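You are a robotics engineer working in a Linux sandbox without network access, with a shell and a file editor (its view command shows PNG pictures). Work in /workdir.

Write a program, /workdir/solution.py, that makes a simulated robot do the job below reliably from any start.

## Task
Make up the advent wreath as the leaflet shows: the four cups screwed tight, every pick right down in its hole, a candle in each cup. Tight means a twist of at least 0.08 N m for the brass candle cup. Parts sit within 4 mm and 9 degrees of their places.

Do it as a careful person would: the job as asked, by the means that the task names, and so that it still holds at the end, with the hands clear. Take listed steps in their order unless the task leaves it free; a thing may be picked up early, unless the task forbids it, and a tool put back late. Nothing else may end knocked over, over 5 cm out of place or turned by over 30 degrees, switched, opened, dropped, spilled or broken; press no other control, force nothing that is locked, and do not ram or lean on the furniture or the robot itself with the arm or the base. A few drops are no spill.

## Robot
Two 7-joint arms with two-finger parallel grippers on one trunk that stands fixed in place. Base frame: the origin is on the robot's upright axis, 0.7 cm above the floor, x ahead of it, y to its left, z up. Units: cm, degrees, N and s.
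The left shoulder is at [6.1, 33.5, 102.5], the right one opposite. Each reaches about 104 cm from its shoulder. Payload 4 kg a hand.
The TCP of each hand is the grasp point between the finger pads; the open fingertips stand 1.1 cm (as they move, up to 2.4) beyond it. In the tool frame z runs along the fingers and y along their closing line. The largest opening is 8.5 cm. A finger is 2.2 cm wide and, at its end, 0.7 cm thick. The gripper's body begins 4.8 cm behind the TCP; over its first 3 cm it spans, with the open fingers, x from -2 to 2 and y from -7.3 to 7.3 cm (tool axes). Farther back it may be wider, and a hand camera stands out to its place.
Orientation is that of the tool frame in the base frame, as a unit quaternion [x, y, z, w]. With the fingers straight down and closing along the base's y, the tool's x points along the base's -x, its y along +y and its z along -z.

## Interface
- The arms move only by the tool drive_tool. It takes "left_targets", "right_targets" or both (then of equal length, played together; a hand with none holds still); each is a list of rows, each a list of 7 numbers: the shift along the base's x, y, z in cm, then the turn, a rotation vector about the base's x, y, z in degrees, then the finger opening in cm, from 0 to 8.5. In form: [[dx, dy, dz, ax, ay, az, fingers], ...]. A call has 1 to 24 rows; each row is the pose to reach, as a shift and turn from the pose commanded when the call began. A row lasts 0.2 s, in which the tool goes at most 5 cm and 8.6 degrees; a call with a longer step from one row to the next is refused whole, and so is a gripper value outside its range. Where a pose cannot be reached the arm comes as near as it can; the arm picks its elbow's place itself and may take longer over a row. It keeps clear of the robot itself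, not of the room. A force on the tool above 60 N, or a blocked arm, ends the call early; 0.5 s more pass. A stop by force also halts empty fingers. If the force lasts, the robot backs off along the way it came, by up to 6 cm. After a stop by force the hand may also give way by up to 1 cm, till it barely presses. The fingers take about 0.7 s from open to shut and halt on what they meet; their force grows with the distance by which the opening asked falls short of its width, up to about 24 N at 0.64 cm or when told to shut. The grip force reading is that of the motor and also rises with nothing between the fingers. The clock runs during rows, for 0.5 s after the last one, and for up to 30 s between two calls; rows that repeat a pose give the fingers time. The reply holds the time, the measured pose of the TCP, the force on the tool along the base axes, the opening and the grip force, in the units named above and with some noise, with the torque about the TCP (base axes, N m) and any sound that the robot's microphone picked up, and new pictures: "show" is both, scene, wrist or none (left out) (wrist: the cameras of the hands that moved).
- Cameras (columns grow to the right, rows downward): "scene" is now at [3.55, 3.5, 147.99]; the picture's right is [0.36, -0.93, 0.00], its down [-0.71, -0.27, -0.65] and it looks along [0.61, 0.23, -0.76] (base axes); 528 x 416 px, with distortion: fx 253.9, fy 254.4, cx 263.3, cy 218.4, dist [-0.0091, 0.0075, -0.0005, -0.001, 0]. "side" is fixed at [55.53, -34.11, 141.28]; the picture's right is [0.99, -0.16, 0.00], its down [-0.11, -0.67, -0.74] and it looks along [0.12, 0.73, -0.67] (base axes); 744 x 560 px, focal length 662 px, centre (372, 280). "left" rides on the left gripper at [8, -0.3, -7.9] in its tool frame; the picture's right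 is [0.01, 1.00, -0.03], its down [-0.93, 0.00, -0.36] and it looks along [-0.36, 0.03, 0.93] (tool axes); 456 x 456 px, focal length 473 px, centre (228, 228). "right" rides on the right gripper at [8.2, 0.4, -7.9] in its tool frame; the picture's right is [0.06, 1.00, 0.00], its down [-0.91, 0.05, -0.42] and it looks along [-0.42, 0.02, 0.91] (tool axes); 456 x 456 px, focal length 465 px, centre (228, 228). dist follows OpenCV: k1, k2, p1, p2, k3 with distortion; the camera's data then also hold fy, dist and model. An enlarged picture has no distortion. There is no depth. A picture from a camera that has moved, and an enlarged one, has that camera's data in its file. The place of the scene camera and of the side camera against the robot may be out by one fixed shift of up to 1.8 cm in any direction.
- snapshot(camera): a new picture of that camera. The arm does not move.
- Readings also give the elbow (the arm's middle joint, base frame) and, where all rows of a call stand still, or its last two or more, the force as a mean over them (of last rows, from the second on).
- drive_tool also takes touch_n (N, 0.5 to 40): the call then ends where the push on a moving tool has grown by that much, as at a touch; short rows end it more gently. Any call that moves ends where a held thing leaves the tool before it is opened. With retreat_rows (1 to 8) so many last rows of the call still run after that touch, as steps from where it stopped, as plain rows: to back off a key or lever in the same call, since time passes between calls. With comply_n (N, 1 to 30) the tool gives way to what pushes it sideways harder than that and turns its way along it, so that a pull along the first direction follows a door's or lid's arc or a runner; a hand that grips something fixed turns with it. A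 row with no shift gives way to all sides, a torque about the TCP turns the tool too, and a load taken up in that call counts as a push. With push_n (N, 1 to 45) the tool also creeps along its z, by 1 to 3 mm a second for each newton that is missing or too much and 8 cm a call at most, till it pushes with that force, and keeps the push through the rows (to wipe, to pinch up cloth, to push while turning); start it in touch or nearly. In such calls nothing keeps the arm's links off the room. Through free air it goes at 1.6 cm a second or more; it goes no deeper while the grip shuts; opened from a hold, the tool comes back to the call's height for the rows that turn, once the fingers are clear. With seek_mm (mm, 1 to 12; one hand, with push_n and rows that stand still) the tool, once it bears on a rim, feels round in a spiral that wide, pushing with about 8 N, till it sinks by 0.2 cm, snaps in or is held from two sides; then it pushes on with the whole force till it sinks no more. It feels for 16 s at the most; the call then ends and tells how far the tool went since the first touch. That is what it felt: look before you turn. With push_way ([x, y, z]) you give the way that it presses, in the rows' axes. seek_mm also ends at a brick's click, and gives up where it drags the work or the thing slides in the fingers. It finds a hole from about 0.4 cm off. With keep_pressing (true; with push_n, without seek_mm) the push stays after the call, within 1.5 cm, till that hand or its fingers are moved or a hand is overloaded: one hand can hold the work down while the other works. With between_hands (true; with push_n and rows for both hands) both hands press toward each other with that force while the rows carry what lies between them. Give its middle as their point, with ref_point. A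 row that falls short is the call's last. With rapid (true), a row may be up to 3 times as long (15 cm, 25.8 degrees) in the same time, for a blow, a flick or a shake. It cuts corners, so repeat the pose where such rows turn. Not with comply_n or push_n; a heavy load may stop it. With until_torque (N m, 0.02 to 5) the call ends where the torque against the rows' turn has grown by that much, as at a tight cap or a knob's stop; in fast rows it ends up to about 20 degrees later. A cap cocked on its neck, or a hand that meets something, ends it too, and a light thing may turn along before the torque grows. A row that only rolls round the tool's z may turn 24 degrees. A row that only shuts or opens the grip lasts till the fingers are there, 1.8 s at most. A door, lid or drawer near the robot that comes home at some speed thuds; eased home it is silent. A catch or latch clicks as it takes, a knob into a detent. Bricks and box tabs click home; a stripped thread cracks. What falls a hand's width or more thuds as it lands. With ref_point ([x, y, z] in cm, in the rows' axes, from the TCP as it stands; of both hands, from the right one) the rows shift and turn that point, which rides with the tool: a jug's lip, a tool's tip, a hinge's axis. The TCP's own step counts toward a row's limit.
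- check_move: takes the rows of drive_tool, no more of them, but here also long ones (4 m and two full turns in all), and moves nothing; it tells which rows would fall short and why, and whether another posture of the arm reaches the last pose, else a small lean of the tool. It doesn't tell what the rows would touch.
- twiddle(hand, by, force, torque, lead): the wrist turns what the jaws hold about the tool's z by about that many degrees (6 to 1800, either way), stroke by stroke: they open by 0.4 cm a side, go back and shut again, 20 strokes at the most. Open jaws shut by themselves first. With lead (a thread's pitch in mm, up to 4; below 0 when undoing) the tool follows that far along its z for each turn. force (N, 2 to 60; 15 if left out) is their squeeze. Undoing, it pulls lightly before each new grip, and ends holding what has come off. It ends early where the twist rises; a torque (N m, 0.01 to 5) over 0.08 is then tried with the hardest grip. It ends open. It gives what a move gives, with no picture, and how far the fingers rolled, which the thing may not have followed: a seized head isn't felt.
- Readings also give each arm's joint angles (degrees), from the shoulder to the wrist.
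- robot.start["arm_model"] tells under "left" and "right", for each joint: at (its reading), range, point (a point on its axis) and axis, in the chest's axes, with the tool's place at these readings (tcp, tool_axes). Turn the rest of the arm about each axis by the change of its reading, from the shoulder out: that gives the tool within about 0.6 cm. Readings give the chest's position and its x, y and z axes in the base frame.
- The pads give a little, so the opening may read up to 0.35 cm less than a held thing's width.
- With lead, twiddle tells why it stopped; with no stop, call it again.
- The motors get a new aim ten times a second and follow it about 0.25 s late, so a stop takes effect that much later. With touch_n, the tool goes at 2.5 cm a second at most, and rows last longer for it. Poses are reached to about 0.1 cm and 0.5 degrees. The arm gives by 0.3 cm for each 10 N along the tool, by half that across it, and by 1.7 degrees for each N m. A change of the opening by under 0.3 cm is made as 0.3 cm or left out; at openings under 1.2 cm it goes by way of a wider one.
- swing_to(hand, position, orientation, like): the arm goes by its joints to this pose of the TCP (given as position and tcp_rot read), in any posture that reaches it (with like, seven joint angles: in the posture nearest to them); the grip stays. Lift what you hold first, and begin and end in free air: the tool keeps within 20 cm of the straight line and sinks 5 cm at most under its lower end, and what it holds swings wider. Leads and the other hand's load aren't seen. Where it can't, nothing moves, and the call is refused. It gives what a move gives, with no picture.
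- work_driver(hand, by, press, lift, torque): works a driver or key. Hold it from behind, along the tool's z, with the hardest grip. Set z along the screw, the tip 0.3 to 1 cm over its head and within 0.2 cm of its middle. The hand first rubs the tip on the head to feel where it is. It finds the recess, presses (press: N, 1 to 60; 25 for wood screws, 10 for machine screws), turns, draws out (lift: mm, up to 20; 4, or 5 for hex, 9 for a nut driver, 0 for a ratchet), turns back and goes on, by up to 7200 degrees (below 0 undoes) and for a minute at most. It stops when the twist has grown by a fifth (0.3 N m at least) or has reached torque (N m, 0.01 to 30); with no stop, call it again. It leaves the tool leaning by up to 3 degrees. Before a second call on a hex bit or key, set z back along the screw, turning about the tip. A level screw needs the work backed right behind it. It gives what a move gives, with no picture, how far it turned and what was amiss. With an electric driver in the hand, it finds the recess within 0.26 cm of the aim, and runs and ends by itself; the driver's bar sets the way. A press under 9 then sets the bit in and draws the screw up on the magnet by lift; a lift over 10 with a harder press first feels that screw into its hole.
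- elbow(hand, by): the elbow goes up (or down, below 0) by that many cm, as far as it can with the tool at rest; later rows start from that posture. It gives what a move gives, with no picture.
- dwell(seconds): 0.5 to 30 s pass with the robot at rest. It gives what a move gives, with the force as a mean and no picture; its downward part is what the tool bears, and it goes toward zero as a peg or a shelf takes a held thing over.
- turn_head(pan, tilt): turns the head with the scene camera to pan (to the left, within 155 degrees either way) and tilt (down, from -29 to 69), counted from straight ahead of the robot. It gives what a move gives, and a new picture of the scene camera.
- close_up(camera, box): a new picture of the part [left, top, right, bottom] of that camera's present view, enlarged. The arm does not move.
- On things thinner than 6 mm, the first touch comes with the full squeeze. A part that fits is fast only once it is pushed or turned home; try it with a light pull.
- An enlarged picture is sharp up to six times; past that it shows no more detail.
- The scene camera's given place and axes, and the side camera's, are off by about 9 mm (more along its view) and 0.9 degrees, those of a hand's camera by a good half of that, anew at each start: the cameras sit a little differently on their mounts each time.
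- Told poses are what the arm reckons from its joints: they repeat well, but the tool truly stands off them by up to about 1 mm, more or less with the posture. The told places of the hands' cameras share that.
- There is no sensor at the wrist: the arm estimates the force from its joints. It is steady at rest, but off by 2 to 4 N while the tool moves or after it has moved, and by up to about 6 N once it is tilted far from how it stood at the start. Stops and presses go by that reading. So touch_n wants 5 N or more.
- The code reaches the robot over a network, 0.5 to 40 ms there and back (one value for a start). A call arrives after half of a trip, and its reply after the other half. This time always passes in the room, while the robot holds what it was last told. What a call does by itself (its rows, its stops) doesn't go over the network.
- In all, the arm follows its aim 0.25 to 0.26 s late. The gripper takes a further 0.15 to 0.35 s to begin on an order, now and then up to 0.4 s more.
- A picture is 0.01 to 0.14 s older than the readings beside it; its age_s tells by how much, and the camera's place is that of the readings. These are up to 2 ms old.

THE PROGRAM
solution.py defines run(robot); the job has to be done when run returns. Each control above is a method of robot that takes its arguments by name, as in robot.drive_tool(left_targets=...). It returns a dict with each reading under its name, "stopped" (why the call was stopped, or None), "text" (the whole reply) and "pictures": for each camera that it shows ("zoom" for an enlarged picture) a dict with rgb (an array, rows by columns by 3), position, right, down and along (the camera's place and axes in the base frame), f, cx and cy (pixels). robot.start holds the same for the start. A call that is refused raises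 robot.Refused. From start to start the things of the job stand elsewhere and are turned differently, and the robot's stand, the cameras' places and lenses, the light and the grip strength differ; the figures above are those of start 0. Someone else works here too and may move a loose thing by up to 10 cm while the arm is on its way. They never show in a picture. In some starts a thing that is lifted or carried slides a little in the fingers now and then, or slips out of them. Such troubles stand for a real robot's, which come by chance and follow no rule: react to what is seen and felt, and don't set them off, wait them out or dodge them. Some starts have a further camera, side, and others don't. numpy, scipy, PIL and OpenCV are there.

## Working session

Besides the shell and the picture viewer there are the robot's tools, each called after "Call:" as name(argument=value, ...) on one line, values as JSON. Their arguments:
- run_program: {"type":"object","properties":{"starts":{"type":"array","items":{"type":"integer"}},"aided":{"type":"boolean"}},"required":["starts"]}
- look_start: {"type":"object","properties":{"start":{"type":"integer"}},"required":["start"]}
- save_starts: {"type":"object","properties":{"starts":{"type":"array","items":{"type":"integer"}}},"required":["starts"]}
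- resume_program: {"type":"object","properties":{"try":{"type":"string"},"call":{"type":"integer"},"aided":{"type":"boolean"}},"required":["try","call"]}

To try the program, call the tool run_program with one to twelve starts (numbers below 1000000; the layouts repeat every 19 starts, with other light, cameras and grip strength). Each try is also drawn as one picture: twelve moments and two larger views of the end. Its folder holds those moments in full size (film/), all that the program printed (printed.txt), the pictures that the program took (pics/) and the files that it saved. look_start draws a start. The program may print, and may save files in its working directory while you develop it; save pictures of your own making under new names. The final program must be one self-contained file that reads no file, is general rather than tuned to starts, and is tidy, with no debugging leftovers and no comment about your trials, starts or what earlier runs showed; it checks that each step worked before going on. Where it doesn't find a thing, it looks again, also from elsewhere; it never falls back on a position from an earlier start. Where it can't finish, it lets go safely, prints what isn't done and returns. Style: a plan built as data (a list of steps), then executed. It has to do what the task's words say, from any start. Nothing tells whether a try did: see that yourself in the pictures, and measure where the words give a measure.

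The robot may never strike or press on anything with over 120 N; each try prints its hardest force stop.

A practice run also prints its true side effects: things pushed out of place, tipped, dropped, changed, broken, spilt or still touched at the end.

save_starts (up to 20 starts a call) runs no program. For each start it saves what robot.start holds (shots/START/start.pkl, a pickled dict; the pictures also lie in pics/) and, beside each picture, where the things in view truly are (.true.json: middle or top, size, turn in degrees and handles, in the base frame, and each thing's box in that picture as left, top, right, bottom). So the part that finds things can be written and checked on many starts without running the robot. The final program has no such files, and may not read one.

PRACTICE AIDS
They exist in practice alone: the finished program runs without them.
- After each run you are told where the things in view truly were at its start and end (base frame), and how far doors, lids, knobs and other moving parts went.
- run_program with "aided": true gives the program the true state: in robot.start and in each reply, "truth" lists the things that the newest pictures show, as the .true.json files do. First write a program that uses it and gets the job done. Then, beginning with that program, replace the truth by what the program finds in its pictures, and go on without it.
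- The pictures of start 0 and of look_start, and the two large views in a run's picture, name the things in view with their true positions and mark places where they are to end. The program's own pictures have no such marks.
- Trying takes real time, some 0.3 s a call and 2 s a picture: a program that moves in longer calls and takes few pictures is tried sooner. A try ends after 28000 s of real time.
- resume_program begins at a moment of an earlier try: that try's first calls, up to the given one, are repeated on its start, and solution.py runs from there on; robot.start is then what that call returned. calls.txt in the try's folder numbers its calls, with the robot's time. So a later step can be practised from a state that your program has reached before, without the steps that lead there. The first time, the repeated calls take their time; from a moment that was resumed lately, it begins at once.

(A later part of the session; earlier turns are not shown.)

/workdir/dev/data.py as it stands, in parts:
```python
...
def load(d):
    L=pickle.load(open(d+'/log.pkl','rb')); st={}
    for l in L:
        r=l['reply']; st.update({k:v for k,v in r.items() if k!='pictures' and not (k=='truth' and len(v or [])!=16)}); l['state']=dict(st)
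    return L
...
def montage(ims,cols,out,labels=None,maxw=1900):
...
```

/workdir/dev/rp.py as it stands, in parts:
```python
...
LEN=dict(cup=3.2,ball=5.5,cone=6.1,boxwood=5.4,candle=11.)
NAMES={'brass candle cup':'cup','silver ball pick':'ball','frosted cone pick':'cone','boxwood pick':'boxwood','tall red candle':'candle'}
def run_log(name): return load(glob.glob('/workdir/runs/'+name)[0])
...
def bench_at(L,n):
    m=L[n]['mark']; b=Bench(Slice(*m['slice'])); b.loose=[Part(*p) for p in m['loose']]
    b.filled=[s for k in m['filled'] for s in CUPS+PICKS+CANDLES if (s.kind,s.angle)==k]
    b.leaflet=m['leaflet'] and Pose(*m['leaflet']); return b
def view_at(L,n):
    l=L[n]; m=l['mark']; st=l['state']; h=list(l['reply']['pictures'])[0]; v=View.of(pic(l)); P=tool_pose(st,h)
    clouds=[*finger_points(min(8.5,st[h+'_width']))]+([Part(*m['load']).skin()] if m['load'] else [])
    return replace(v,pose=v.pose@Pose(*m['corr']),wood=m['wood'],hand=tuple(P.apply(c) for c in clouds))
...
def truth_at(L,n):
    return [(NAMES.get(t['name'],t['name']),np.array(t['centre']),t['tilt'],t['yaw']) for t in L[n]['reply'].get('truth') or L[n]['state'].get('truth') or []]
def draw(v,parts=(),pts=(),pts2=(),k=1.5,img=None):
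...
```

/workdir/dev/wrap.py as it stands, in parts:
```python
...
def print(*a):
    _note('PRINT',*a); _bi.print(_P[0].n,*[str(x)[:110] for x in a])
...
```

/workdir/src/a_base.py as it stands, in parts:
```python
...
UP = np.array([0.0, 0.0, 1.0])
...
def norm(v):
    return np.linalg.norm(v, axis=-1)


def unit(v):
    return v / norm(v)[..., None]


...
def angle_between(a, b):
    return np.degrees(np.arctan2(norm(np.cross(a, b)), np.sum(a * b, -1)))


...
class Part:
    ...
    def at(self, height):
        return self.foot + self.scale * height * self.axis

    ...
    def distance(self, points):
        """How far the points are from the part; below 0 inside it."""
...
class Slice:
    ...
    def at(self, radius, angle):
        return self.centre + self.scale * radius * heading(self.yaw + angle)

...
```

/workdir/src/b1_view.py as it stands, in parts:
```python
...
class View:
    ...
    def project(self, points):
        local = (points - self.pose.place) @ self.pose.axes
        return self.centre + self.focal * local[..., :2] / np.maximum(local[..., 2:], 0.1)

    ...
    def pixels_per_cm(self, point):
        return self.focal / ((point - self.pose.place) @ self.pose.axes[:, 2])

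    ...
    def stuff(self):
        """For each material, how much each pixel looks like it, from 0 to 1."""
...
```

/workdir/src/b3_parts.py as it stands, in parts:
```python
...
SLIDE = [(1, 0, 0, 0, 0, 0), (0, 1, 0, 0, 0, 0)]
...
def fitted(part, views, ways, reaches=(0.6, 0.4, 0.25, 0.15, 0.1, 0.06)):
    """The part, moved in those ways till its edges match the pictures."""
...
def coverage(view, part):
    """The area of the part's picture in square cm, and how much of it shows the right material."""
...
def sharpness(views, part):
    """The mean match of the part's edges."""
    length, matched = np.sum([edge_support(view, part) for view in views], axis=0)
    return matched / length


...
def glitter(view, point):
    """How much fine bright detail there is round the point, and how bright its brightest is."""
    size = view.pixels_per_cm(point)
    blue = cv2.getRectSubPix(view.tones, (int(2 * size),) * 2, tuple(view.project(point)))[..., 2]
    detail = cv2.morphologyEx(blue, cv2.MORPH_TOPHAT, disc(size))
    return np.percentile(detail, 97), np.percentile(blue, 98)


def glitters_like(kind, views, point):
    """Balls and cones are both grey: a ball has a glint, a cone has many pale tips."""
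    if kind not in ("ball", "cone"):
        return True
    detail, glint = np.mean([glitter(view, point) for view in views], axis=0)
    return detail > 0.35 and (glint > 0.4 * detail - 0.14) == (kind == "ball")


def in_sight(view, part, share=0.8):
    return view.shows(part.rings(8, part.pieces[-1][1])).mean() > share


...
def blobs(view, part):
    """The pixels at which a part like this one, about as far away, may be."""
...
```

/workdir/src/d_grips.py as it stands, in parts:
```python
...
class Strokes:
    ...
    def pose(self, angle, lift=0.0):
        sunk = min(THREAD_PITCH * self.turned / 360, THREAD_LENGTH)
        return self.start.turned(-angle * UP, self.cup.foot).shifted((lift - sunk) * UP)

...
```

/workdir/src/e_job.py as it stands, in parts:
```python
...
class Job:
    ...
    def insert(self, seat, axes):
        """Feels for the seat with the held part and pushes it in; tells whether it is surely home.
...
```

Call:
run_program(starts=[75,76,77,79,81,82], aided=true)

```text
start 75: the program ran to its end; ended at 1458 s after 625 calls; force stops 0; side effects: none; picture: runs/022_start75/film.png
truly, at the start (base frame, cm): large birch slice middle [72.4, 18.4, 76.1], turned -81.0 degrees; tall red candle middle [50.2, 44.3, 79.1], turned -179.0 degrees; tall red candle middle [56.7, 46.2, 79.1], turned 9.0 degrees; tall red candle middle [63.1, 48.1, 79.1], turned 93.0 degrees; tall red candle middle [69.5, 49.9, 79.1], turned -127.0 degrees; silver ball pick middle [58.7, 34.9, 76.5], turned 128.0 degrees; boxwood pick middle [60.1, -0.1, 76.5], turned 27.0 degrees; frosted cone pick middle [65.2, 36.4, 76.8], turned 42.0 degrees; boxwood pick middle [67.5, 0.8, 76.5], turned -170.0 degrees; silver ball pick middle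 [71.8, 37.9, 76.5], turned -147.0 degrees; boxwood pick middle [74.9, 1.7, 76.5], turned -158.0 degrees; frosted cone pick middle [78.3, 39.4, 76.8], turned -153.0 degrees; boxwood pick middle [82.3, 2.5, 76.5], turned -88.0 degrees; brass candle cup middle [51.0, 30.0, 74.8], turned -101.0 degrees; brass candle cup middle [55.1, 19.8, 74.8], turned -50.0 degrees; brass candle cup middle [57.7, 12.7, 74.8], turned -93.0 degrees
truly, at the end (base frame, cm): large birch slice middle [72.2, 18.3, 76.1], turned -83.0 degrees; tall red candle middle [50.2, 44.3, 79.1], turned -179.0 degrees; tall red candle middle [56.7, 46.2, 79.1], turned 9.0 degrees; tall red candle middle [63.1, 48.1, 79.1], turned 93.0 degrees; tall red candle middle [69.5, 49.9, 79.1], turned -127.0 degrees; silver ball pick middle [58.7, 34.9, 76.5], turned 128.0 degrees; boxwood pick middle [60.1, -0.1, 76.5], turned 27.0 degrees; frosted cone pick middle [65.2, 36.4, 76.8], turned 42.0 degrees; boxwood pick middle [67.5, 0.8, 76.5], turned -170.0 degrees; silver ball pick middle [71.8, 37.9, 76.5], turned -147.0 degrees; boxwood pick middle [74.9, 1.7, 76.5], turned -158.0 degrees; frosted cone pick middle [78.3, 39.4, 76.8], turned -153.0 degrees; boxwood pick middle [82.3, 2.5, 76.5], turned -88.0 degrees; brass candle cup middle [60.8, 23.2, 74.8], turned -38.0 degrees; brass candle cup middle [76.7, 24.0, 79.6], turned 71.0 degrees; brass candle cup middle [67.7, 12.6, 79.6], turned -38.0 degrees
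54 place: the cup slipped out of the fingers
74 place: the cup has slid in the fingers
105 place: the cup has been moved
140 place: the cup slipped out of the fingers
151 place: there is no way to grip the cup
186 place: the cup at -45 degrees may not be right down
295 place: the cup has been moved
316 place: the cup has slid in the fingers
406 place: the cup has been moved
495 place: the cup has been moved
508 place: the cup has been moved
521 place: the cup has been moved
534 place: the cup has been moved
547 place: the cup has been moved
560 place: the cup has been moved
573 place: the cup has been moved
586 place: the cup has been moved
599 place: the cup has been moved
612 place: the cup has been moved
615 Not done: place the cup at 135 degrees
615 Not done: tighten the cup at 135 degrees
615 Not done: place the cone at 0 degrees
615 Not done: place the cone at 180 degrees
615 Not done: place the ball at -90 degrees
615 Not done: place the ball at 90 degrees
615 Not done: place the boxwood at 0 degrees
615 Not done: place the boxwood at 90 degrees
615 Not done: place the boxwood at -90 degrees
615 Not done: place the boxwood at 180 degrees
615 Not done: place the candle at -45 degrees
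615 Not done: place the candle at 45 degrees
615 Not done: place the candle at -135 degrees
615 Not done: place the candle at 135 degrees
615 Not done: check_wreath
real 1289 cpu 368

start 76: the program ran to its end; ended at 4415 s after 1820 calls; force stops 0; side effects: none; picture: runs/022_start76/film.png
truly, at the start (base frame, cm): large birch slice middle [66.1, 21.5, 75.9], turned -65.0 degrees; tall red candle middle [46.3, 43.0, 78.9], turned -130.0 degrees; tall red candle middle [52.4, 45.2, 78.9], turned 21.0 degrees; tall red candle middle [58.5, 47.5, 78.9], turned -51.0 degrees; tall red candle middle [64.6, 49.8, 78.9], turned -179.0 degrees; silver ball pick middle [54.2, 34.5, 76.4], turned -155.0 degrees; boxwood pick middle [56.9, 1.9, 76.4], turned -156.0 degrees; frosted cone pick middle [60.0, 37.4, 76.6], turned -109.0 degrees; boxwood pick middle [64.0, 2.9, 76.4], turned 159.0 degrees; silver ball pick middle [65.9, 40.2, 76.4], turned 174.0 degrees; boxwood pick middle [71.2, 3.9, 76.4], turned 157.0 degrees; frosted cone pick middle [71.7, 43.1, 76.6], turned -80.0 degrees; boxwood pick middle [78.4, 4.9, 76.4], turned 170.0 degrees; brass candle cup middle [45.8, 33.1, 74.7], turned -163.0 degrees; brass candle cup middle [49.6, 26.5, 74.7], turned 176.0 degrees; brass candle cup middle [52.5, 17.3, 74.7], turned -94.0 degrees
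truly, at the end (base frame, cm): large birch slice middle [65.8, 21.3, 75.9], turned -68.0 degrees; tall red candle middle [46.3, 43.0, 78.9], turned -130.0 degrees; tall red candle middle [52.4, 45.2, 78.9], turned 21.0 degrees; tall red candle middle [58.5, 47.5, 78.9], turned -51.0 degrees; tall red candle middle [64.6, 49.8, 78.9], turned -179.0 degrees; silver ball pick middle [64.7, 24.0, 78.6], turned -124.0 degrees; boxwood pick middle [73.0, 24.3, 78.6], turned -103.0 degrees; frosted cone pick middle [63.1, 20.2, 78.9], turned -19.0 degrees; boxwood pick middle [62.9, 28.5, 78.6], turned 122.0 degrees; silver ball pick middle [66.9, 18.7, 78.6], turned 48.0 degrees; boxwood pick middle [51.2, 23.8, 75.8], turned 121.0 degrees; frosted cone pick middle [68.4, 22.4, 78.9], turned -136.0 degrees; boxwood pick middle [68.7, 14.1, 78.6], turned 164.0 degrees; brass candle cup middle [59.3, 24.1, 79.4], turned -56.0 degrees; brass candle cup middle [63.0, 14.8, 79.4], turned -59.0 degrees; brass candle cup middle [68.5, 27.8, 79.4], turned 58.0 degrees
54 place: the cup slipped out of the fingers
267 place: the cup has been moved
286 place: the cup slipped out of the fingers
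366 place: the cone is no longer where it was
383 place: the cone slipped out of the fingers
445 place: the cone has slid in the fingers
494 place: the cone at 180 degrees may not be right down
517 place: the ball slipped out of the fingers
684 place: the ball at 90 degrees does not go in
811 place: the ball at 90 degrees does not go in
938 place: the ball at 90 degrees does not go in
1054 place: the boxwood slipped out of the fingers
1087 place: the boxwood has slid in the fingers
1109 place: the boxwood has slid in the fingers
1208 place: the boxwood at -90 degrees may not be right down
1280 place: the boxwood does not stay as it is put down
1315 place: the boxwood has slid in the fingers
1384 place: the boxwood has slid in the fingers
1459 place: the boxwood does not stay as it is put down
1492 place: the boxwood has slid in the fingers
1562 place: the boxwood does not stay as it is put down
1630 place: the boxwood does not stay as it is put down
1648 place: the boxwood has slid in the fingers
1718 place: the boxwood does not stay as it is put down
1786 place: the boxwood does not stay as it is put down
1789 Not done: place the boxwood at 180 degrees
1789 Not done: place the candle at -45 degrees
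1789 Not done: place the candle at 45 degrees
1789 Not done: place the candle at -135 degrees
1789 Not done: place the candle at 135 degrees
1789 Not done: check_wreath
real 4802 cpu 2201

start 77: the program ran to its end; ended at 2690 s after 1377 calls; force stops 0; side effects: aw inner0 on the floor; picture: runs/022_start77/film.png
truly, at the start (base frame, cm): large birch slice middle [69.7, 11.6, 76.3], turned -85.0 degrees; tall red candle middle [54.2, 38.9, 79.5], turned -104.0 degrees; tall red candle middle [61.2, 38.3, 79.5], turned 57.0 degrees; tall red candle middle [68.2, 37.6, 79.5], turned 166.0 degrees; tall red candle middle [75.2, 37.0, 79.5], turned -149.0 degrees; silver ball pick middle [59.9, 29.4, 76.7], turned -64.0 degrees; boxwood pick middle [56.3, -13.8, 76.7], turned -93.0 degrees; frosted cone pick middle [66.7, 27.7, 77.0], turned 49.0 degrees; boxwood pick middle [64.1, -13.1, 76.7], turned -132.0 degrees; silver ball pick middle [73.5, 25.9, 76.7], turned -75.0 degrees; boxwood pick middle [71.9, -12.4, 76.7], turned 36.0 degrees; frosted cone pick middle [80.3, 24.1, 77.0], turned -95.0 degrees; boxwood pick middle [79.7, -11.7, 76.7], turned -174.0 degrees; brass candle cup middle [53.7, 24.1, 75.0], turned -82.0 degrees; brass candle cup middle [53.4, 15.2, 75.0], turned -81.0 degrees; brass candle cup middle [56.5, 5.1, 75.0], turned -100.0 degrees
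truly, at the end (base frame, cm): large birch slice middle [69.7, 11.8, 76.3], turned -88.0 degrees; tall red candle middle [54.2, 38.9, 79.5], turned -104.0 degrees; tall red candle middle [61.2, 38.3, 79.5], turned 57.0 degrees; tall red candle middle [68.2, 37.6, 79.5], turned 166.0 degrees; tall red candle middle [75.2, 37.0, 79.5], turned -149.0 degrees; silver ball pick middle [6.6, 21.5, 0.6], turned 144.0 degrees; boxwood pick middle [56.3, -13.8, 76.7], turned -93.0 degrees; frosted cone pick middle [72.8, 11.9, 79.5], turned 45.0 degrees; boxwood pick middle [64.1, -13.1, 76.7], turned -132.0 degrees; silver ball pick middle [69.9, 8.7, 79.2], turned 168.0 degrees; boxwood pick middle [71.9, -12.4, 76.7], turned 36.0 degrees; frosted cone pick middle [66.6, 11.7, 79.5], turned -85.0 degrees; boxwood pick middle [79.7, -11.7, 76.7], turned -174.0 degrees; brass candle cup middle [64.5, 6.2, 80.0], turned 93.0 degrees; brass candle cup middle [75.3, 6.6, 80.0], turned 103.0 degrees; brass candle cup middle [74.9, 17.4, 80.0], turned 87.0 degrees
55 place: the cup slipped out of the fingers
538 place: the cone slipped out of the fingers
679 place: the cone at 180 degrees does not go in
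812 place: the cone at 180 degrees does not go in
881 place: the ball has slid in the fingers
902 place: the ball has slid in the fingers
949 place: the ball at -90 degrees may not be right down
972 place: the ball slipped out of the fingers
1017 place: no ball is to be found
1060 place: no ball is to be found
1103 place: no ball is to be found
1146 place: no ball is to be found
1189 place: no ball is to be found
1232 place: no ball is to be found
1275 place: no ball is to be found
1319 place: no ball is to be found
1364 place: no ball is to be found
1365 Not done: place the ball at 90 degrees
1365 Not done: place the boxwood at 0 degrees
1365 Not done: place the boxwood at 90 degrees
1365 Not done: place the boxwood at -90 degrees
1365 Not done: place the boxwood at 180 degrees
1365 Not done: place the candle at -45 degrees
1365 Not done: place the candle at 45 degrees
1365 Not done: place the candle at -135 degrees
1365 Not done: place the candle at 135 degrees
1365 Not done: check_wreath
real 2013 cpu 267

start 79: the program ran to its end; ended at 2295 s after 1158 calls; force stops 0; side effects: none; picture: runs/022_start79/film.png
truly, at the start (base frame, cm): large birch slice middle [66.4, 12.5, 76.4], turned -97.0 degrees; tall red candle middle [52.6, 37.4, 79.8], turned -5.0 degrees; tall red candle middle [59.6, 40.1, 79.8], turned 131.0 degrees; tall red candle middle [66.5, 42.8, 79.8], turned 44.0 degrees; tall red candle middle [73.5, 45.5, 79.8], turned 168.0 degrees; silver ball pick middle [54.1, 26.2, 76.8], turned 105.0 degrees; boxwood pick middle [56.6, -10.3, 76.8], turned -41.0 degrees; frosted cone pick middle [60.8, 29.4, 77.1], turned -45.0 degrees; boxwood pick middle [64.9, -10.8, 76.8], turned 92.0 degrees; silver ball pick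 middle [67.5, 32.6, 76.8], turned -113.0 degrees; boxwood pick middle [73.2, -11.4, 76.8], turned 143.0 degrees; frosted cone pick middle [74.2, 35.8, 77.1], turned -33.0 degrees; boxwood pick middle [81.5, -11.9, 76.8], turned 60.0 degrees; brass candle cup middle [46.8, 26.4, 75.0], turned 178.0 degrees; brass candle cup middle [49.8, 15.7, 75.0], turned -56.0 degrees; brass candle cup middle [53.1, 3.6, 75.0], turned -85.0 degrees
truly, at the end (base frame, cm): large birch slice middle [66.4, 12.4, 76.4], turned -97.0 degrees; tall red candle middle [71.3, 6.0, 85.7], turned -32.0 degrees; tall red candle middle [72.8, 17.4, 85.7], turned 104.0 degrees; tall red candle middle [59.9, 7.5, 85.7], turned 8.0 degrees; tall red candle middle [61.4, 18.9, 85.7], turned 128.0 degrees; silver ball pick middle [66.9, 15.7, 79.4], turned -124.0 degrees; boxwood pick middle [75.3, 11.3, 79.4], turned -6.0 degrees; frosted cone pick middle [69.7, 12.1, 79.7], turned -52.0 degrees; boxwood pick middle [67.6, 21.3, 79.4], turned 165.0 degrees; silver ball pick middle [66.0, 9.1, 79.4], turned -23.0 degrees; boxwood pick middle [65.3, 3.6, 79.4], turned 179.0 degrees; frosted cone pick middle [63.2, 12.9, 79.7], turned -12.0 degrees; boxwood pick middle [57.5, 13.6, 79.4], turned 59.0 degrees; brass candle cup middle [61.5, 18.9, 80.3], turned -16.0 degrees; brass candle cup middle [71.4, 6.0, 80.3], turned 119.0 degrees; brass candle cup middle [72.8, 17.4, 80.3], turned 93.0 degrees
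54 place: the cup slipped out of the fingers
141 place: the cup has slid in the fingers
236 place: the cup slipped out of the fingers
254 place: the cup has slid in the fingers
439 place: the cone slipped out of the fingers
472 place: the cone has slid in the fingers
493 place: the cone has slid in the fingers
514 place: the cone has slid in the fingers
568 place: the cone at 180 degrees may not be right down
698 place: the ball at -90 degrees does not go in
722 place: the ball slipped out of the fingers
735 place: the ball has been moved
769 place: the ball has slid in the fingers
821 place: the ball at -90 degrees may not be right down
1051 place: the candle slipped out of the fingers
1110 place: the candle at 135 degrees may not be right down
1124 The wreath is made up.
real 1683 cpu 171

start 81: the program ran to its end; ended at 1680 s after 804 calls; force stops 0; side effects: none; picture: runs/022_start81/film.png
truly, at the start (base frame, cm): large birch slice middle [69.1, -6.7, 76.5], turned -95.0 degrees; tall red candle middle [57.0, 17.5, 79.7], turned 83.0 degrees; tall red candle middle [63.4, 20.2, 79.7], turned -34.0 degrees; tall red candle middle [69.7, 22.9, 79.7], turned -122.0 degrees; tall red candle middle [76.1, 25.6, 79.7], turned -105.0 degrees; silver ball pick middle [58.7, 11.2, 77.0], turned -61.0 degrees; boxwood pick middle [57.2, -28.4, 77.0], turned 75.0 degrees; frosted cone pick middle [65.5, 12.5, 77.3], turned -47.0 degrees; boxwood pick middle [64.7, -26.7, 77.0], turned 20.0 degrees; silver ball pick middle [74.5, 9.5, 76.4], turned -139.0 degrees; boxwood pick middle [72.2, -25.0, 77.0], turned 53.0 degrees; frosted cone pick middle [79.0, 15.2, 77.3], turned -50.0 degrees; boxwood pick middle [79.7, -23.3, 77.0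], turned 121.0 degrees; brass candle cup middle [51.5, 3.7, 75.3], turned -81.0 degrees; brass candle cup middle [54.8, -6.3, 75.3], turned -94.0 degrees; brass candle cup middle [52.7, -16.4, 75.3], turned 158.0 degrees
truly, at the end (base frame, cm): large birch slice middle [69.2, -6.8, 76.5], turned -94.0 degrees; tall red candle middle [57.0, 17.5, 79.7], turned 83.0 degrees; tall red candle middle [63.4, 20.2, 79.7], turned -34.0 degrees; tall red candle middle [69.7, 22.9, 79.7], turned -122.0 degrees; tall red candle middle [76.1, 25.6, 79.7], turned -105.0 degrees; silver ball pick middle [59.1, 11.1, 77.0], turned -61.0 degrees; boxwood pick middle [57.2, -28.4, 77.0], turned 75.0 degrees; frosted cone pick middle [72.2, -7.1, 79.7], turned -73.0 degrees; boxwood pick middle [64.7, -26.7, 77.0], turned 20.0 degrees; silver ball pick middle [68.9, -9.8, 79.4], turned 156.0 degrees; boxwood pick middle [72.2, -25.0, 77.0], turned 53.0 degrees; frosted cone pick middle [66.1, -6.6, 79.7], turned -36.0 degrees; boxwood pick middle [79.7, -23.3, 77.0], turned 121.0 degrees; brass candle cup middle [74.0, -12.5, 80.2], turned 164.0 degrees; brass candle cup middle [74.9, -1.9, 80.2], turned -135.0 degrees; brass candle cup middle [63.5, -11.7, 80.2], turned 126.0 degrees
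55 place: the cup slipped out of the fingers
291 place: the fingers did not close on the cup
396 place: the cup slipped out of the fingers
407 place: the cup is no longer where it was
540 place: the cone has slid in the fingers
562 place: the cone slipped out of the fingers
614 place: the ball is no longer where it was
625 place: the ball is no longer where it was
678 place: the ball is no longer where it was
690 place: the ball is no longer where it was
701 place: the ball is no longer where it was
712 place: the ball is no longer where it was
723 place: the ball is no longer where it was
734 place: the ball is no longer where it was
752 place: the ball has slid in the fingers
768 place: the ball is no longer where it was
780 place: the ball is no longer where it was
791 place: the ball is no longer where it was
792 Not done: place the ball at 90 degrees
792 Not done: place the boxwood at 0 degrees
792 Not done: place the boxwood at 90 degrees
792 Not done: place the boxwood at -90 degrees
792 Not done: place the boxwood at 180 degrees
792 Not done: place the candle at -45 degrees
792 Not done: place the candle at 45 degrees
792 Not done: place the candle at -135 degrees
792 Not done: place the candle at 135 degrees
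792 Not done: check_wreath
real 1226 cpu 136

start 82: the program ran to its end; ended at 2042 s after 1054 calls; force stops 0; side effects: none; picture: runs/022_start82/film.png
truly, at the start (base frame, cm): large birch slice middle [64.3, 2.2, 76.9], turned -24.0 degrees; tall red candle middle [30.9, 12.2, 80.1], turned -75.0 degrees; tall red candle middle [35.5, 17.4, 80.1], turned 42.0 degrees; tall red candle middle [40.0, 22.5, 80.1], turned 146.0 degrees; tall red candle middle [44.6, 27.7, 80.1], turned -4.0 degrees; silver ball pick middle [37.3, 4.9, 76.8], turned 149.0 degrees; boxwood pick middle [69.1, -21.4, 77.4], turned -108.0 degrees; frosted cone pick middle [43.5, 10.8, 77.6], turned 34.0 degrees; boxwood pick middle [73.6, -15.2, 77.4], turned -4.0 degrees; silver ball pick middle [46.4, 17.0, 77.4], turned 98.0 degrees; boxwood pick middle [78.0, -8.9, 77.4], turned 96.0 degrees; frosted cone pick middle [49.2, 23.3, 77.6], turned -73.0 degrees; boxwood pick middle [82.5, -2.7, 77.4], turned -44.0 degrees; brass candle cup middle [43.4, -2.9, 75.6], turned -151.0 degrees; brass candle cup middle [49.1, 4.7, 75.6], turned -77.0 degrees; brass candle cup middle [52.7, -9.6, 75.6], turned -12.0 degrees
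truly, at the end (base frame, cm): large birch slice middle [64.2, 2.2, 76.9], turned -23.0 degrees; tall red candle middle [71.1, 5.0, 85.6], turned -103.0 degrees; tall red candle middle [66.9, -4.7, 85.6], turned 8.0 degrees; tall red candle middle [61.4, 9.2, 85.6], turned 137.0 degrees; tall red candle middle [57.2, -0.5, 85.6], turned -31.0 degrees; silver ball pick middle [61.4, 3.5, 79.7], turned -110.0 degrees; boxwood pick middle [67.5, 9.8, 79.7], turned -89.0 degrees; frosted cone pick middle [65.4, 5.0, 80.0], turned 45.0 degrees; boxwood pick middle [56.6, 5.6, 79.7], turned -40.0 degrees; silver ball pick middle [67.0, 1.0, 79.7], turned 98.0 degrees; boxwood pick middle [71.8, -1.0, 79.7], turned 95.0 degrees; frosted cone pick middle [63.0, -0.5, 80.0], turned -99.0 degrees; boxwood pick middle [60.9, -5.3, 79.7], turned -15.0 degrees; brass candle cup middle [71.1, 5.0, 80.6], turned -113.0 degrees; brass candle cup middle [61.5, 9.2, 80.6], turned -85.0 degrees; brass candle cup middle [66.9, -4.7, 80.6], turned -32.0 degrees
54 place: the cup slipped out of the fingers
73 place: the cup slipped out of the fingers
93 place: the cup slipped out of the fingers
501 place: the cone has slid in the fingers
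548 place: the ball slipped out of the fingers
599 place: the ball is no longer where it was
608 place: the ball is no longer where it was
621 place: the fingers met something on their way to the ball
659 place: the ball slipped out of the fingers
675 place: the fingers did not close on the ball
708 place: the ball has slid in the fingers
814 place: the boxwood has slid in the fingers
861 place: the boxwood has slid in the fingers
935 place: the candle slipped out of the fingers
1028 The wreath is made up.
real 1662 cpu 174
```

```bash
cd /workdir/runs; awk '$1>=480 && $1<=540' 022_start75/notes.txt | grep -v relocate | cut -c1-210 | head -20; echo; awk '$1>=600 && $1<=705' 022_start81/notes.txt | grep -v relocate | cut -c1-200 | head -30
```

```text
 485 1010.2 run_down (S(left [67.63 12.72 82.07]l0@111c111 sweep 260 turned 943)) -> None 0.11 calls 40 cpu 0.2
 489 1016.0 tighten ( the cup at -135 degrees) -> None  calls 51 cpu 1.4
 493 1021.6 inspect ( cup[60.55 23.41 76.57]<173@-50) -> cup[60.52 23.38 76.46]<175@-34  calls 4 cpu 1.7
 493 1021.6 plan_regrip ( (left right) cup[60.52 23.38 76.46]<175@-34 cup[66.4  22.94 78.08]) -> T(27.0 left [61.01 23.2  76.96]l15@163c-22 [57.21 22.11 76.09]l55@-90c-90)  calls 0 cpu 24.2
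 495 1050.2 take ( cup[60.52 23.38 76.46]<175@-34 T(27.0 left [61.01 23.2  76.96]l15@163c-22 [57.21 22.11 76.09]l55@-90c-90)) FAILED
 495 1050.2 place ( the cup at 135 degrees) FAILED
 495 1050.2 PRINT place: the cup has been moved
 502 1062.6 recover () -> None  calls 7 cpu 1.4
 506 1067.9 inspect ( cup[60.52 23.38 76.46]<175@-34) -> cup[60.53 23.4  76.46]<174@-48  calls 4 cpu 1.6
 506 1067.9 plan_regrip ( (left right) cup[60.53 23.4  76.46]<174@-48 cup[66.37 22.95 78.08]) -> T(27.4 left [61.02 23.22 76.97]l15@167c-23 [57.18 22.12 76.09]l55@-90c-90)  calls 0 cpu 22.7
 508 1094.6 take ( cup[60.53 23.4  76.46]<174@-48 T(27.4 left [61.02 23.22 76.97]l15@167c-23 [57.18 22.12 76.09]l55@-90c-90)) FAILED
 508 1094.6 place ( the cup at 135 degrees) FAILED
 508 1094.6 PRINT place: the cup has been moved
 515 1106.8 recover () -> None  calls 7 cpu 1.1
 519 1112.1 inspect ( cup[60.53 23.4  76.46]<174@-48) -> cup[60.51 23.43 76.49]<173@-48  calls 4 cpu 1.6
 519 1112.1 plan_regrip ( (left right) cup[60.51 23.43 76.49]<173@-48 cup[66.37 22.97 78.08]) -> T(24.9 left [60.99 23.27 77.01]l14@171c-23 [57.18 22.14 76.09]l55@-90c-90)  calls 0 cpu 23.2
 521 1139.3 take ( cup[60.51 23.43 76.49]<173@-48 T(24.9 left [60.99 23.27 77.01]l14@171c-23 [57.18 22.14 76.09]l55@-90c-90)) FAILED
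 521 1139.3 place ( the cup at 135 degrees) FAILED
 521 1139.3 PRINT place: the cup has been moved
 528 1152.5 recover () -> None  calls 7 cpu 2.6

 605 1222.9 insert ( the cone at 180 degrees ) -> True off [ 0.09 -0.1   0.08] f [-0.8  0.1  0.6] calls 9 cpu 0.1
 610 1231.5 place ( the cone at 180 degrees) -> None  calls 41 cpu 4.6
 614 1239.4 inspect ( ball[58.62 11.36 74.03]) FAILED
 614 1239.4 place ( the ball at -90 degrees) FAILED
 614 1239.4 PRINT place: the ball is no longer where it was
 620 1255.1 recover () -> None  calls 6 cpu 1.5
 625 1267.0 inspect ( ball[58.9  11.09 74.03]) FAILED
 625 1267.0 place ( the ball at -90 degrees) FAILED
 625 1267.0 PRINT place: the ball is no longer where it was
 631 1283.1 recover () -> None  calls 6 cpu 1.7
 636 1293.5 inspect ( ball[72.3  11.76 73.77]<61@-119) -> ball[72.38 11.94 73.73]<68@-118  calls 4 cpu 1.0
 636 1293.5 plan_regrip ( (right left) ball[72.38 11.94 73.73]<68@-118 ball[68.96 -9.87 76.69]) -> None  calls 0 cpu 4.6
 636 1293.5 plan_rescue ( (right left) ball[72.38 11.94 73.73]<68@-118) -> T(16.1 left [70.72  8.77 76.46]l0@-75c-75 [53.62 -8.48 76.69]l0@-75c-75)  calls 0 cpu 1.7
 644 1315.9 slippage (  ball[72.26 11.93 77.13]<68@-118) -> 0.00  calls 0 cpu 0.0
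 644 1315.9 take ( ball[72.38 11.94 73.73]<68@-118 T(16.1 left [70.72  8.77 76.46]l0@-75c-75 [53.62 -8.48 76.69]l0@-75c-75)) -> None left w 1.00 calls 7 cpu 0.2
 648 1327.4 put_down ( [53.62 -8.47 76.57]l0@-75c-75) -> None  calls 4 cpu 0.1
 653 1339.2 inspect ( ball[55.35 -5.31 73.71]<69@-118) -> ball[55.38 -5.29 73.86]<71@-118  calls 4 cpu 1.3
 660 1350.6 slippage (  ball[55.27 -5.28 77.33]<71@-118) -> 0.00  calls 0 cpu 0.0
 660 1350.6 take ( ball[55.38 -5.29 73.86]<71@-118 T(43.5 right [53.53 -8.84 76.43]l16@62c62 [ 68.88 -10.95  81.3 ]l55@86c-94)) -> None right w 1.00 calls 7 cpu 0.2
 663 1357.9 slippage (  ball[68.98 -9.77 80.67]) -> 0.00  calls 0 cpu 0.0
 669 1375.1 insert ( the ball at -90 degrees ) -> True off [ 0.    0.07 -0.07] f [-0.6  2.2  0.1] calls 9 cpu 0.1
 674 1384.1 place ( the ball at -90 degrees) -> None  calls 43 cpu 11.5
 678 1392.0 inspect ( ball[58.88 11.1  74.03]) FAILED
 678 1392.0 place ( the ball at 90 degrees) FAILED
 678 1392.0 PRINT place: the ball is no longer where it was
 680 1400.7 swing_home (right) -> None  calls 1 cpu 0.0
 685 1411.1 recover () -> None  calls 7 cpu 1.8
 690 1423.2 inspect ( ball[58.84 11.12 74.03]) FAILED
 690 1423.2 place ( the ball at 90 degrees) FAILED
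 690 1423.2 PRINT place: the ball is no longer where it was
```

```bash
cd /workdir; cat src/b1_view.py; cat dev/data.py | head -60; ls dev
```

```text
# ---------------------------------------------------------------- pictures
def blurred(image, sigma):
    return cv2.GaussianBlur(np.float32(image), (0, 0), max(sigma, 0.3))


def disc(diameter):
    return cv2.getStructuringElement(cv2.MORPH_ELLIPSE, (int(diameter) | 1,) * 2)


def ramp(value, low, high):
    return np.clip((value - low) / (high - low), 0.0, 1.0)


def sample(image, pixels):
    """The image's values at the pixels, interpolated."""
    flat = np.float32(pixels).reshape(-1, pixels.shape[-2], 2)
    values = cv2.remap(image, flat, None, cv2.INTER_LINEAR, borderMode=cv2.BORDER_REPLICATE)
    return values.reshape(pixels.shape[:-1] + image.shape[2:])


def peaks(image, spacing, count):
    """The pixels of the image's highest peaks, the highest first."""
    rows, columns = np.nonzero((image == cv2.dilate(image, disc(2 * spacing))) & (image > 0))
    return np.c_[columns, rows][np.argsort(-image[rows, columns])[:count]].astype(float)


@dataclass(frozen=True)
class View:
    """A picture with its camera; pixel (0, 0) is the middle of the top left pixel."""
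    rgb: np.ndarray
    pose: Pose
    focal: float
    centre: np.ndarray
    wood: np.ndarray = None     # the colour that this camera gives to the slice's top
    hand: tuple = ()            # clouds of points on the fingers and on what they hold

    @staticmethod
    def of(picture):
        axes = np.array([picture["right"], picture["down"], picture["along"]], float).T
        pose = Pose(np.array(picture["position"], float), Rotation.from_matrix(axes).as_matrix())
        return View(np.asarray(picture["rgb"]), pose, float(picture["f"]),
                    np.array([picture["cx"], picture["cy"]]) - 0.5)

    @property
    def size(self):
        return np.array(self.rgb.shape[1::-1])

    def project(self, points):
        local = (points - self.pose.place) @ self.pose.axes
        return self.centre + self.focal * local[..., :2] / np.maximum(local[..., 2:], 0.1)

    def rays(self, pixels):
        flat = (pixels - self.centre) / self.focal
        return unit(np.concatenate([flat, np.ones_like(flat[..., :1])], -1) @ self.pose.axes.T)

    def on_level(self, pixels, height):
        """Where the pixels' rays meet the level plane at that height."""
        rays = self.rays(pixels)
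        return self.pose.place + rays * (height - self.pose.place[2]) / rays[..., 2:]

    def pixels_per_cm(self, point):
        return self.focal / ((point - self.pose.place) @ self.pose.axes[:, 2])

    def shows(self, points):
        return sample(self.clear, self.project(points)) > 0.9

    def amount(self, material, points):
        return sample(self.stuff[material], self.project(points))

    def box_round(self, point, radius):
        half = np.minimum(radius * self.pixels_per_cm(point) / self.size[1], 0.5) * self.size
        middle = np.clip(self.project(point), half, self.size - half)
        return [int(round(x)) for x in (*(middle - half), *(middle + half))]

    def mask(self, clouds):
        """1 on the convex hulls of the clouds of points, 0 elsewhere."""
        mask = np.zeros(self.rgb.shape[:2], np.uint8)
        for cloud in clouds:
            corners = np.int32(16 * np.clip(self.project(cloud.reshape(-1, 3)), -5000, 5000))
            cv2.fillConvexPoly(mask, cv2.convexHull(corners), 1, shift=4)
        return mask

    @cached_property
    def clear(self):
        """1 where the hand does not block the picture, 0 where it does and along the border."""
        free = 1 - cv2.dilate(self.mask(self.hand), disc(13))
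        return np.float32(np.pad(free[2:-2, 2:-2], 2))

    @cached_property
    def tones(self):
        """The logarithms of red, green and blue, each 0 on the slice's wood."""
        return np.float32(np.log(blurred(self.rgb, 0.9) / self.wood + 0.03))

    @cached_property
    def grain(self):
        """The direction across the edge at each pixel, as a vector of twice that angle."""
        down, right = np.gradient(self.tones, axis=(0, 1))
        power = blurred((right ** 2 + down ** 2).sum(axis=-1), 1.0)
        doubled = blurred(np.stack([right ** 2 - down ** 2, 2 * right * down], 2).sum(axis=-1), 1.0)
        return doubled / (power + 3 * np.median(power) + 1e-6)[..., None]

    @cached_property
    def stuff(self):
        """For each material, how much each pixel looks like it, from 0 to 1."""
        red, green, blue = np.moveaxis(self.tones, -1, 0)
        red, blue, light = red - green, blue - green, np.exp(green)
        wax = ramp(red + 0.4 * blue, 0.3, 0.7)
        leaf = ramp(red, -0.08, -0.2) * ramp(blue, 0.2, 0.08) * ramp(light, 0.7, 0.5)
        yellow = ramp(blue, -0.15, -0.35) * (1 - leaf) * (1 - wax)
        glare = ramp(light, 1.05, 1.2) * ramp(np.hypot(red, blue), 0.05, 0.09)
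        grey = ramp(blue - red, 0.12, 0.28) * ramp(blue - red, 0.62, 0.5) * (1 - leaf)
        brown = ramp(light, 0.4, 0.28) * ramp(abs(blue - red - 0.15), 0.22, 0.14) * (1 - leaf)
        return {"brass": np.maximum(yellow, glare),
                "wax": wax,
                "leaf": leaf,
                "silver": grey,
                "frost": np.maximum(grey, brown),
                "paper": grey * ramp(light, 0.35, 0.5),
                "rack": ramp(abs(red - 0.14), 0.14, 0.08) * ramp(abs(blue + 0.05), 0.2, 0.14)}

import pickle,glob,cv2,numpy as np,sys,functools
np.set_printoptions(precision=2,suppress=True,linewidth=200)
@functools.lru_cache(4)
def load(d):
    L=pickle.load(open(d+'/log.pkl','rb')); st={}
    for l in L:
        r=l['reply']; st.update({k:v for k,v in r.items() if k!='pictures' and not (k=='truth' and len(v or [])!=16)}); l['state']=dict(st)
    return L
def pic(l,cam=None):
    ps=l['reply']['pictures']; p=dict(ps[cam] if cam else list(ps.values())[0]); p['rgb']=cv2.imdecode(np.frombuffer(p['rgb'],np.uint8),1); return p
def pics(d,phase=None): return [(n,l) for n,l in enumerate(load(d)) if l['reply'].get('pictures') and (phase is None or l['mark'].get('phase')==phase)]
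RUNS=sorted(glob.glob('/workdir/runs/01[01]_*'),key=lambda d:int(d.split('start')[1]))
def montage(ims,cols,out,labels=None,maxw=1900):
    h=max(i.shape[0] for i in ims); w=max(i.shape[1] for i in ims); rows=-(-len(ims)//cols); m=np.zeros((rows*h,cols*w,3),np.uint8)
    for k,i in enumerate(ims):
        if i.ndim==2: i=np.dstack([i]*3)
        m[k//cols*h:k//cols*h+i.shape[0],k%cols*w:k%cols*w+i.shape[1]]=i
    f=min(1,maxw/m.shape[1]); m=cv2.resize(m,None,fx=f,fy=f,interpolation=cv2.INTER_AREA)
    for k,t in enumerate(labels or []): cv2.putText(m,str(t),(int(k%cols*w*f)+2,int(k//cols*h*f)+12),0,.42,(255,255,0),1,cv2.LINE_AA)
    cv2.imwrite(out,m[...,::-1])
aided_job.py
bc.pkl
cal.pkl
cal0.py
core.py
data.py
drop_job.py
drops.py
e1.py
e2.py
e3.py
e4.py
ed.py
lib0.py
lint.py
prof.py
rec.pkl
rp.py
sl.pkl
slides.py
sol_014.py
t1.py
t2.py
t3.py
t_bc.py
t_busy.py
t_cal.py
t_cal2.py
t_col.py
t_det.py
t_fit.py
t_leaf.py
t_map.py
t_post.py
t_prof.py
t_rec.py
t_show.py
t_slip.py
t_spots.py
t_sunk.py
t_tab.py
t_tex.py
tb.pkl
th.py
ti.py
tl.py
tp.py
tq.py
ts.py
tt.py
wb.pkl
wrap.py
```

```bash
cd /workdir/dev; cat > /tmp/t3.py <<'EOF'
import sys; sys.path.insert(0,'/workdir/dev')
from rp import *
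ims=[];labs=[]
def crop(v,p,parts):
    im=draw(v,parts,k=1.5); c=np.int32((v.project(p.middle)+.5)*1.5); im=np.pad(im,((160,160),(160,160),(0,0))); return im[c[1]:c[1]+320,c[0]:c[0]+320]
L=run_log('022_start75'); b=bench_at(L,495); p=[q for q in b.loose if q.kind=='cup'][0]
print([t for t in truth_at(L,495) if t[0]=='cup'], p.at(1.6))
for n in (491,493,495):
    v=view_at(L,n); q=fitted(p,[v],SLIDE); print(n,q.middle-p.middle,coverage(v,q),sharpness([v],q)); ims.append(crop(v,p,[q])); labs.append(n)
    im=draw(v,[],k=1.5,img=v.stuff['brass']); c=np.int32((v.project(p.middle)+.5)*1.5); im=np.pad(im,((160,160),(160,160),(0,0))); ims.append(im[c[1]:c[1]+320,c[0]:c[0]+320]); labs.append('brass')
L=run_log('022_start81'); b=bench_at(L,614); t=[t for t in truth_at(L,614) if t[0]=='ball'][0]; print(t)
p=Part('ball',b.slice.scale,t[1]-UP*2.75*b.slice.scale)
for n in (612,614,625):
    v=view_at(L,n); q=fitted(p,[v],SLIDE); print(n,q.middle-p.middle,coverage(v,q),sharpness([v],q),glitter(v,q.middle),glitters_like('ball',[v],q.middle),blobs(v,p)); ims.append(crop(v,p,[])); labs.append(n)
    im=draw(v,[],k=1.5,img=v.stuff['silver']); c=np.int32((v.project(p.middle)+.5)*1.5); im=np.pad(im,((160,160),(160,160),(0,0))); ims.append(im[c[1]:c[1]+320,c[0]:c[0]+320]); labs.append('silver')
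montage(ims,6,'/workdir/v/f22.png',labs,1500)
EOF
python3 /tmp/t3.py
```

```text
[('cup', array([60.8, 23.2, 74.8]), 180, -38.0), ('cup', array([76.7, 24. , 79.6]), 0, 71.0), ('cup', array([67.7, 12.6, 79.6]), 0, -38.0)] [60.64 23.3  74.93]
491 [-0.01 -0.01  0.  ] [12.86 11.22] 1.566971980541534
493 [-0.02  0.01  0.  ] [12.01  6.93] 1.0887039012546085
495 [0.02 0.02 0.  ] [11.88  2.64] 0.5168814681124196
('ball', array([58.9, 11.2, 77. ]), 0, -61.0)
612 [0.04 0.04 0.  ] [8.   4.66] 0.8066711250259615 (np.float32(1.5786858), np.float32(0.481875)) False [[236. 225.]
 [404.  62.]
 [ 77. 386.]
 [431. 264.]
 [455. 195.]
 [ 93. 429.]
 [187. 452.]]
614 [ 0.02 -0.05  0.  ] [7.92 4.31] 0.8505376297075328 (np.float32(1.21536), np.float32(0.12170722)) False [[229. 226.]
 [310. 384.]
 [ 66. 354.]
 [ 95. 385.]
 [449.  85.]
 [158. 451.]]
625 [ 0.02 -0.02  0.  ] [7.93 4.29] 0.8474635381554899 (np.float32(1.095876), np.float32(0.21109727)) False [[223. 232.]
 [312. 389.]
 [ 68. 355.]
 [ 96. 386.]
 [455.  75.]
 [157. 450.]]
```

View /workdir/v/f22.png

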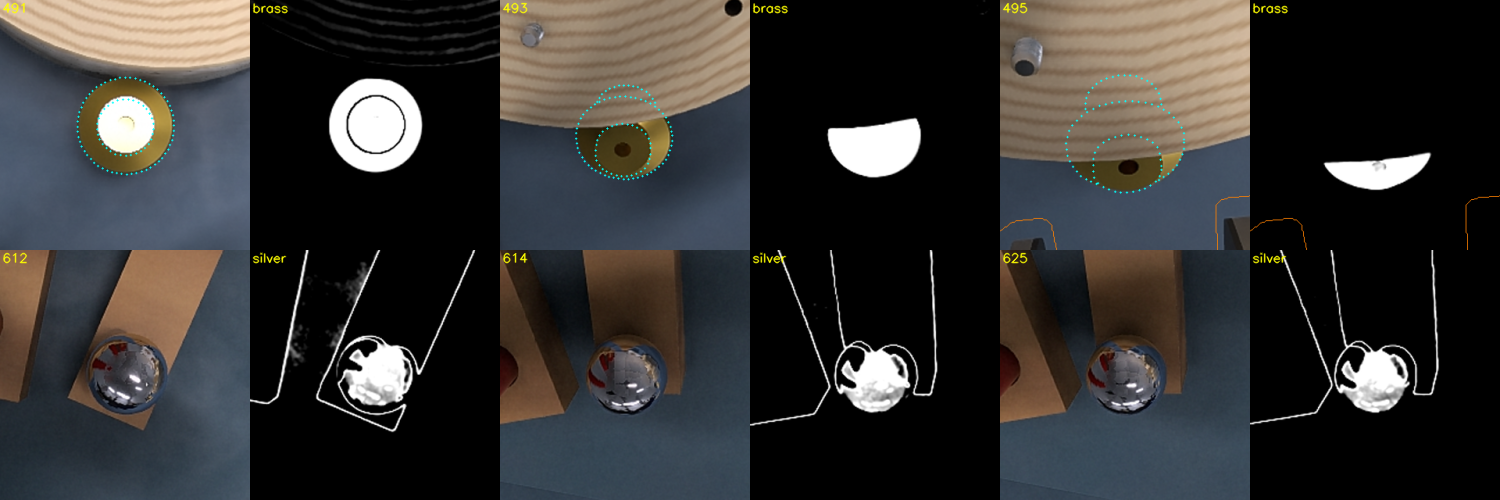

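```bash
cd /workdir/dev; cat > t_bc2.py <<'EOF'
"""patches of all true balls and cones in the logged hand pictures"""
from rp import *
from multiprocessing import Pool
import os
def one(d):
    if not os.path.exists(d+'/log.pkl'): return []
    L=load(d); out=[]
    for n,l in enumerate(L[:1000]):
        m=l['mark']
        if l['name']!='snapshot' or not m or m.get('wood') is None or list(l['reply']['pictures'])[0] not in('left','right'): continue
        T=l['reply'].get('truth') or []
        v=None; s=m['slice'][2]
        allp=[(NAMES[t['name']],np.array(t['centre']),t['tilt']) for t in l['state'].get('truth') or T if t['name'] in NAMES]
        for t in T:
            k=NAMES.get(t['name'])
            if k not in('ball','cone'): continue
            c=np.array(t['centre'])
            if c[2]<60: continue
            if t['tilt']<8: p=Part(k,s,c-UP*LEN[k]/2*s)
            else:
                q=[Part(*x) for x in L[min(n+3,len(L)-1)]['mark']['loose'] if x[0]==k]; q=[x for x in q if norm(x.at(LEN[k]/2)-c)<.8 and not x.upright]
                if not q: continue
                p=q[0]
            v=v or view_at(L,n)
            if not in_sight(v,p): continue
            others=[Part(kk,s,cc-UP*LEN[kk]/2*s) for kk,cc,tt in allp if norm(cc-c)>1.5 and tt<8]
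            ray=p.middle+np.arange(2,14,.5)[:,None]*unit(v.pose.place-p.middle)
            if others and min(o.distance(ray).min() for o in others)<.6: continue
            p=fitted(p,[v],SLIDE,(.15,.08)); size=v.pixels_per_cm(p.middle)
            patch=cv2.getRectSubPix(v.tones,(int(4*size),)*2,tuple(v.project(p.middle)))
            out.append(dict(run=d[-11:],n=n,kind=k,up=p.upright,size=size,tilt=angle_between(v.pose.place-p.middle,p.axis),patch=np.float16(patch),g=glitter(v,p.middle),stack=l['stack'][-6:],wood=v.wood))
    return out
if __name__=='__main__':
    cv2.setNumThreads(0)
    ds=sorted(glob.glob('/workdir/runs/01[4-9]_*')+glob.glob('/workdir/runs/02*'))
    with Pool() as P: R=sum(P.map(one,ds,1),[])
    pickle.dump(R,open('bc2.pkl','wb')); print(len(R))
    for k in('ball','cone'):
        for close in (0,1):
            G=np.array([r['g'] for r in R if r['kind']==k and (r['size']>18)==close]); m=G[:,1]-(.4*G[:,0]-.14)
            print(k,close,len(G),np.percentile(m,[0,.5,2,10,50,90,98,99.5,100]),np.percentile(G[:,0],[0,1,50]))
EOF
timeout 570 python3 t_bc2.py 2>&1 | tail
```

```text
5812
ball 0 2051 [-0.03  0.05  0.09  0.16  0.29  0.41  0.49  0.54  0.58] [0.43 0.61 0.8 ]
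ball 1 1053 [-0.46 -0.3  -0.15  0.12  0.3   0.45  0.53  0.57  0.66] [0.43 0.62 0.96]
cone 0 1969 [-1.53 -1.24 -1.02 -0.68 -0.38 -0.13  0.03  0.1   0.21] [0.27 0.63 0.97]
cone 1 739 [-1.57 -1.55 -1.46 -1.21 -0.67 -0.28 -0.12 -0.03 -0.01] [1.1  1.21 1.89]
```

```bash
cd /workdir/dev; cat > t_bc3.py <<'EOF'
from rp import *
R=pickle.load(open('bc2.pkl','rb'))
def rgb(r): return cv2.resize(np.uint8(np.clip((np.exp(np.float32(r['patch']))-.03)*r['wood'],0,255)),(96,96),interpolation=cv2.INTER_CUBIC)
def worst(R,score,kind,k,sign):
    out=[];seen={}
    for i in np.argsort(sign*score):
        r=R[i]
        if r['kind']==kind and seen.get(r['run'],0)<2: seen[r['run']]=seen.get(r['run'],0)+1; out.append(i)
        if len(out)==k: break
    return out
if __name__=='__main__':
    m=np.array([r['g'][1]-(.4*r['g'][0]-.14) for r in R]); rng=np.random.default_rng(0); z=rng.random(len(R))
    I=worst(R,m,'ball',15,1)+worst(R,z,'ball',15,1)+worst(R,m,'cone',15,-1)+worst(R,z,'cone',15,1)
    montage([rgb(R[i]) for i in I],15,'/workdir/v/bc.png',['%.2f %d'%(m[i],R[i]['size']) for i in I])
EOF
python3 t_bc3.py
```

```text
(no output)
```

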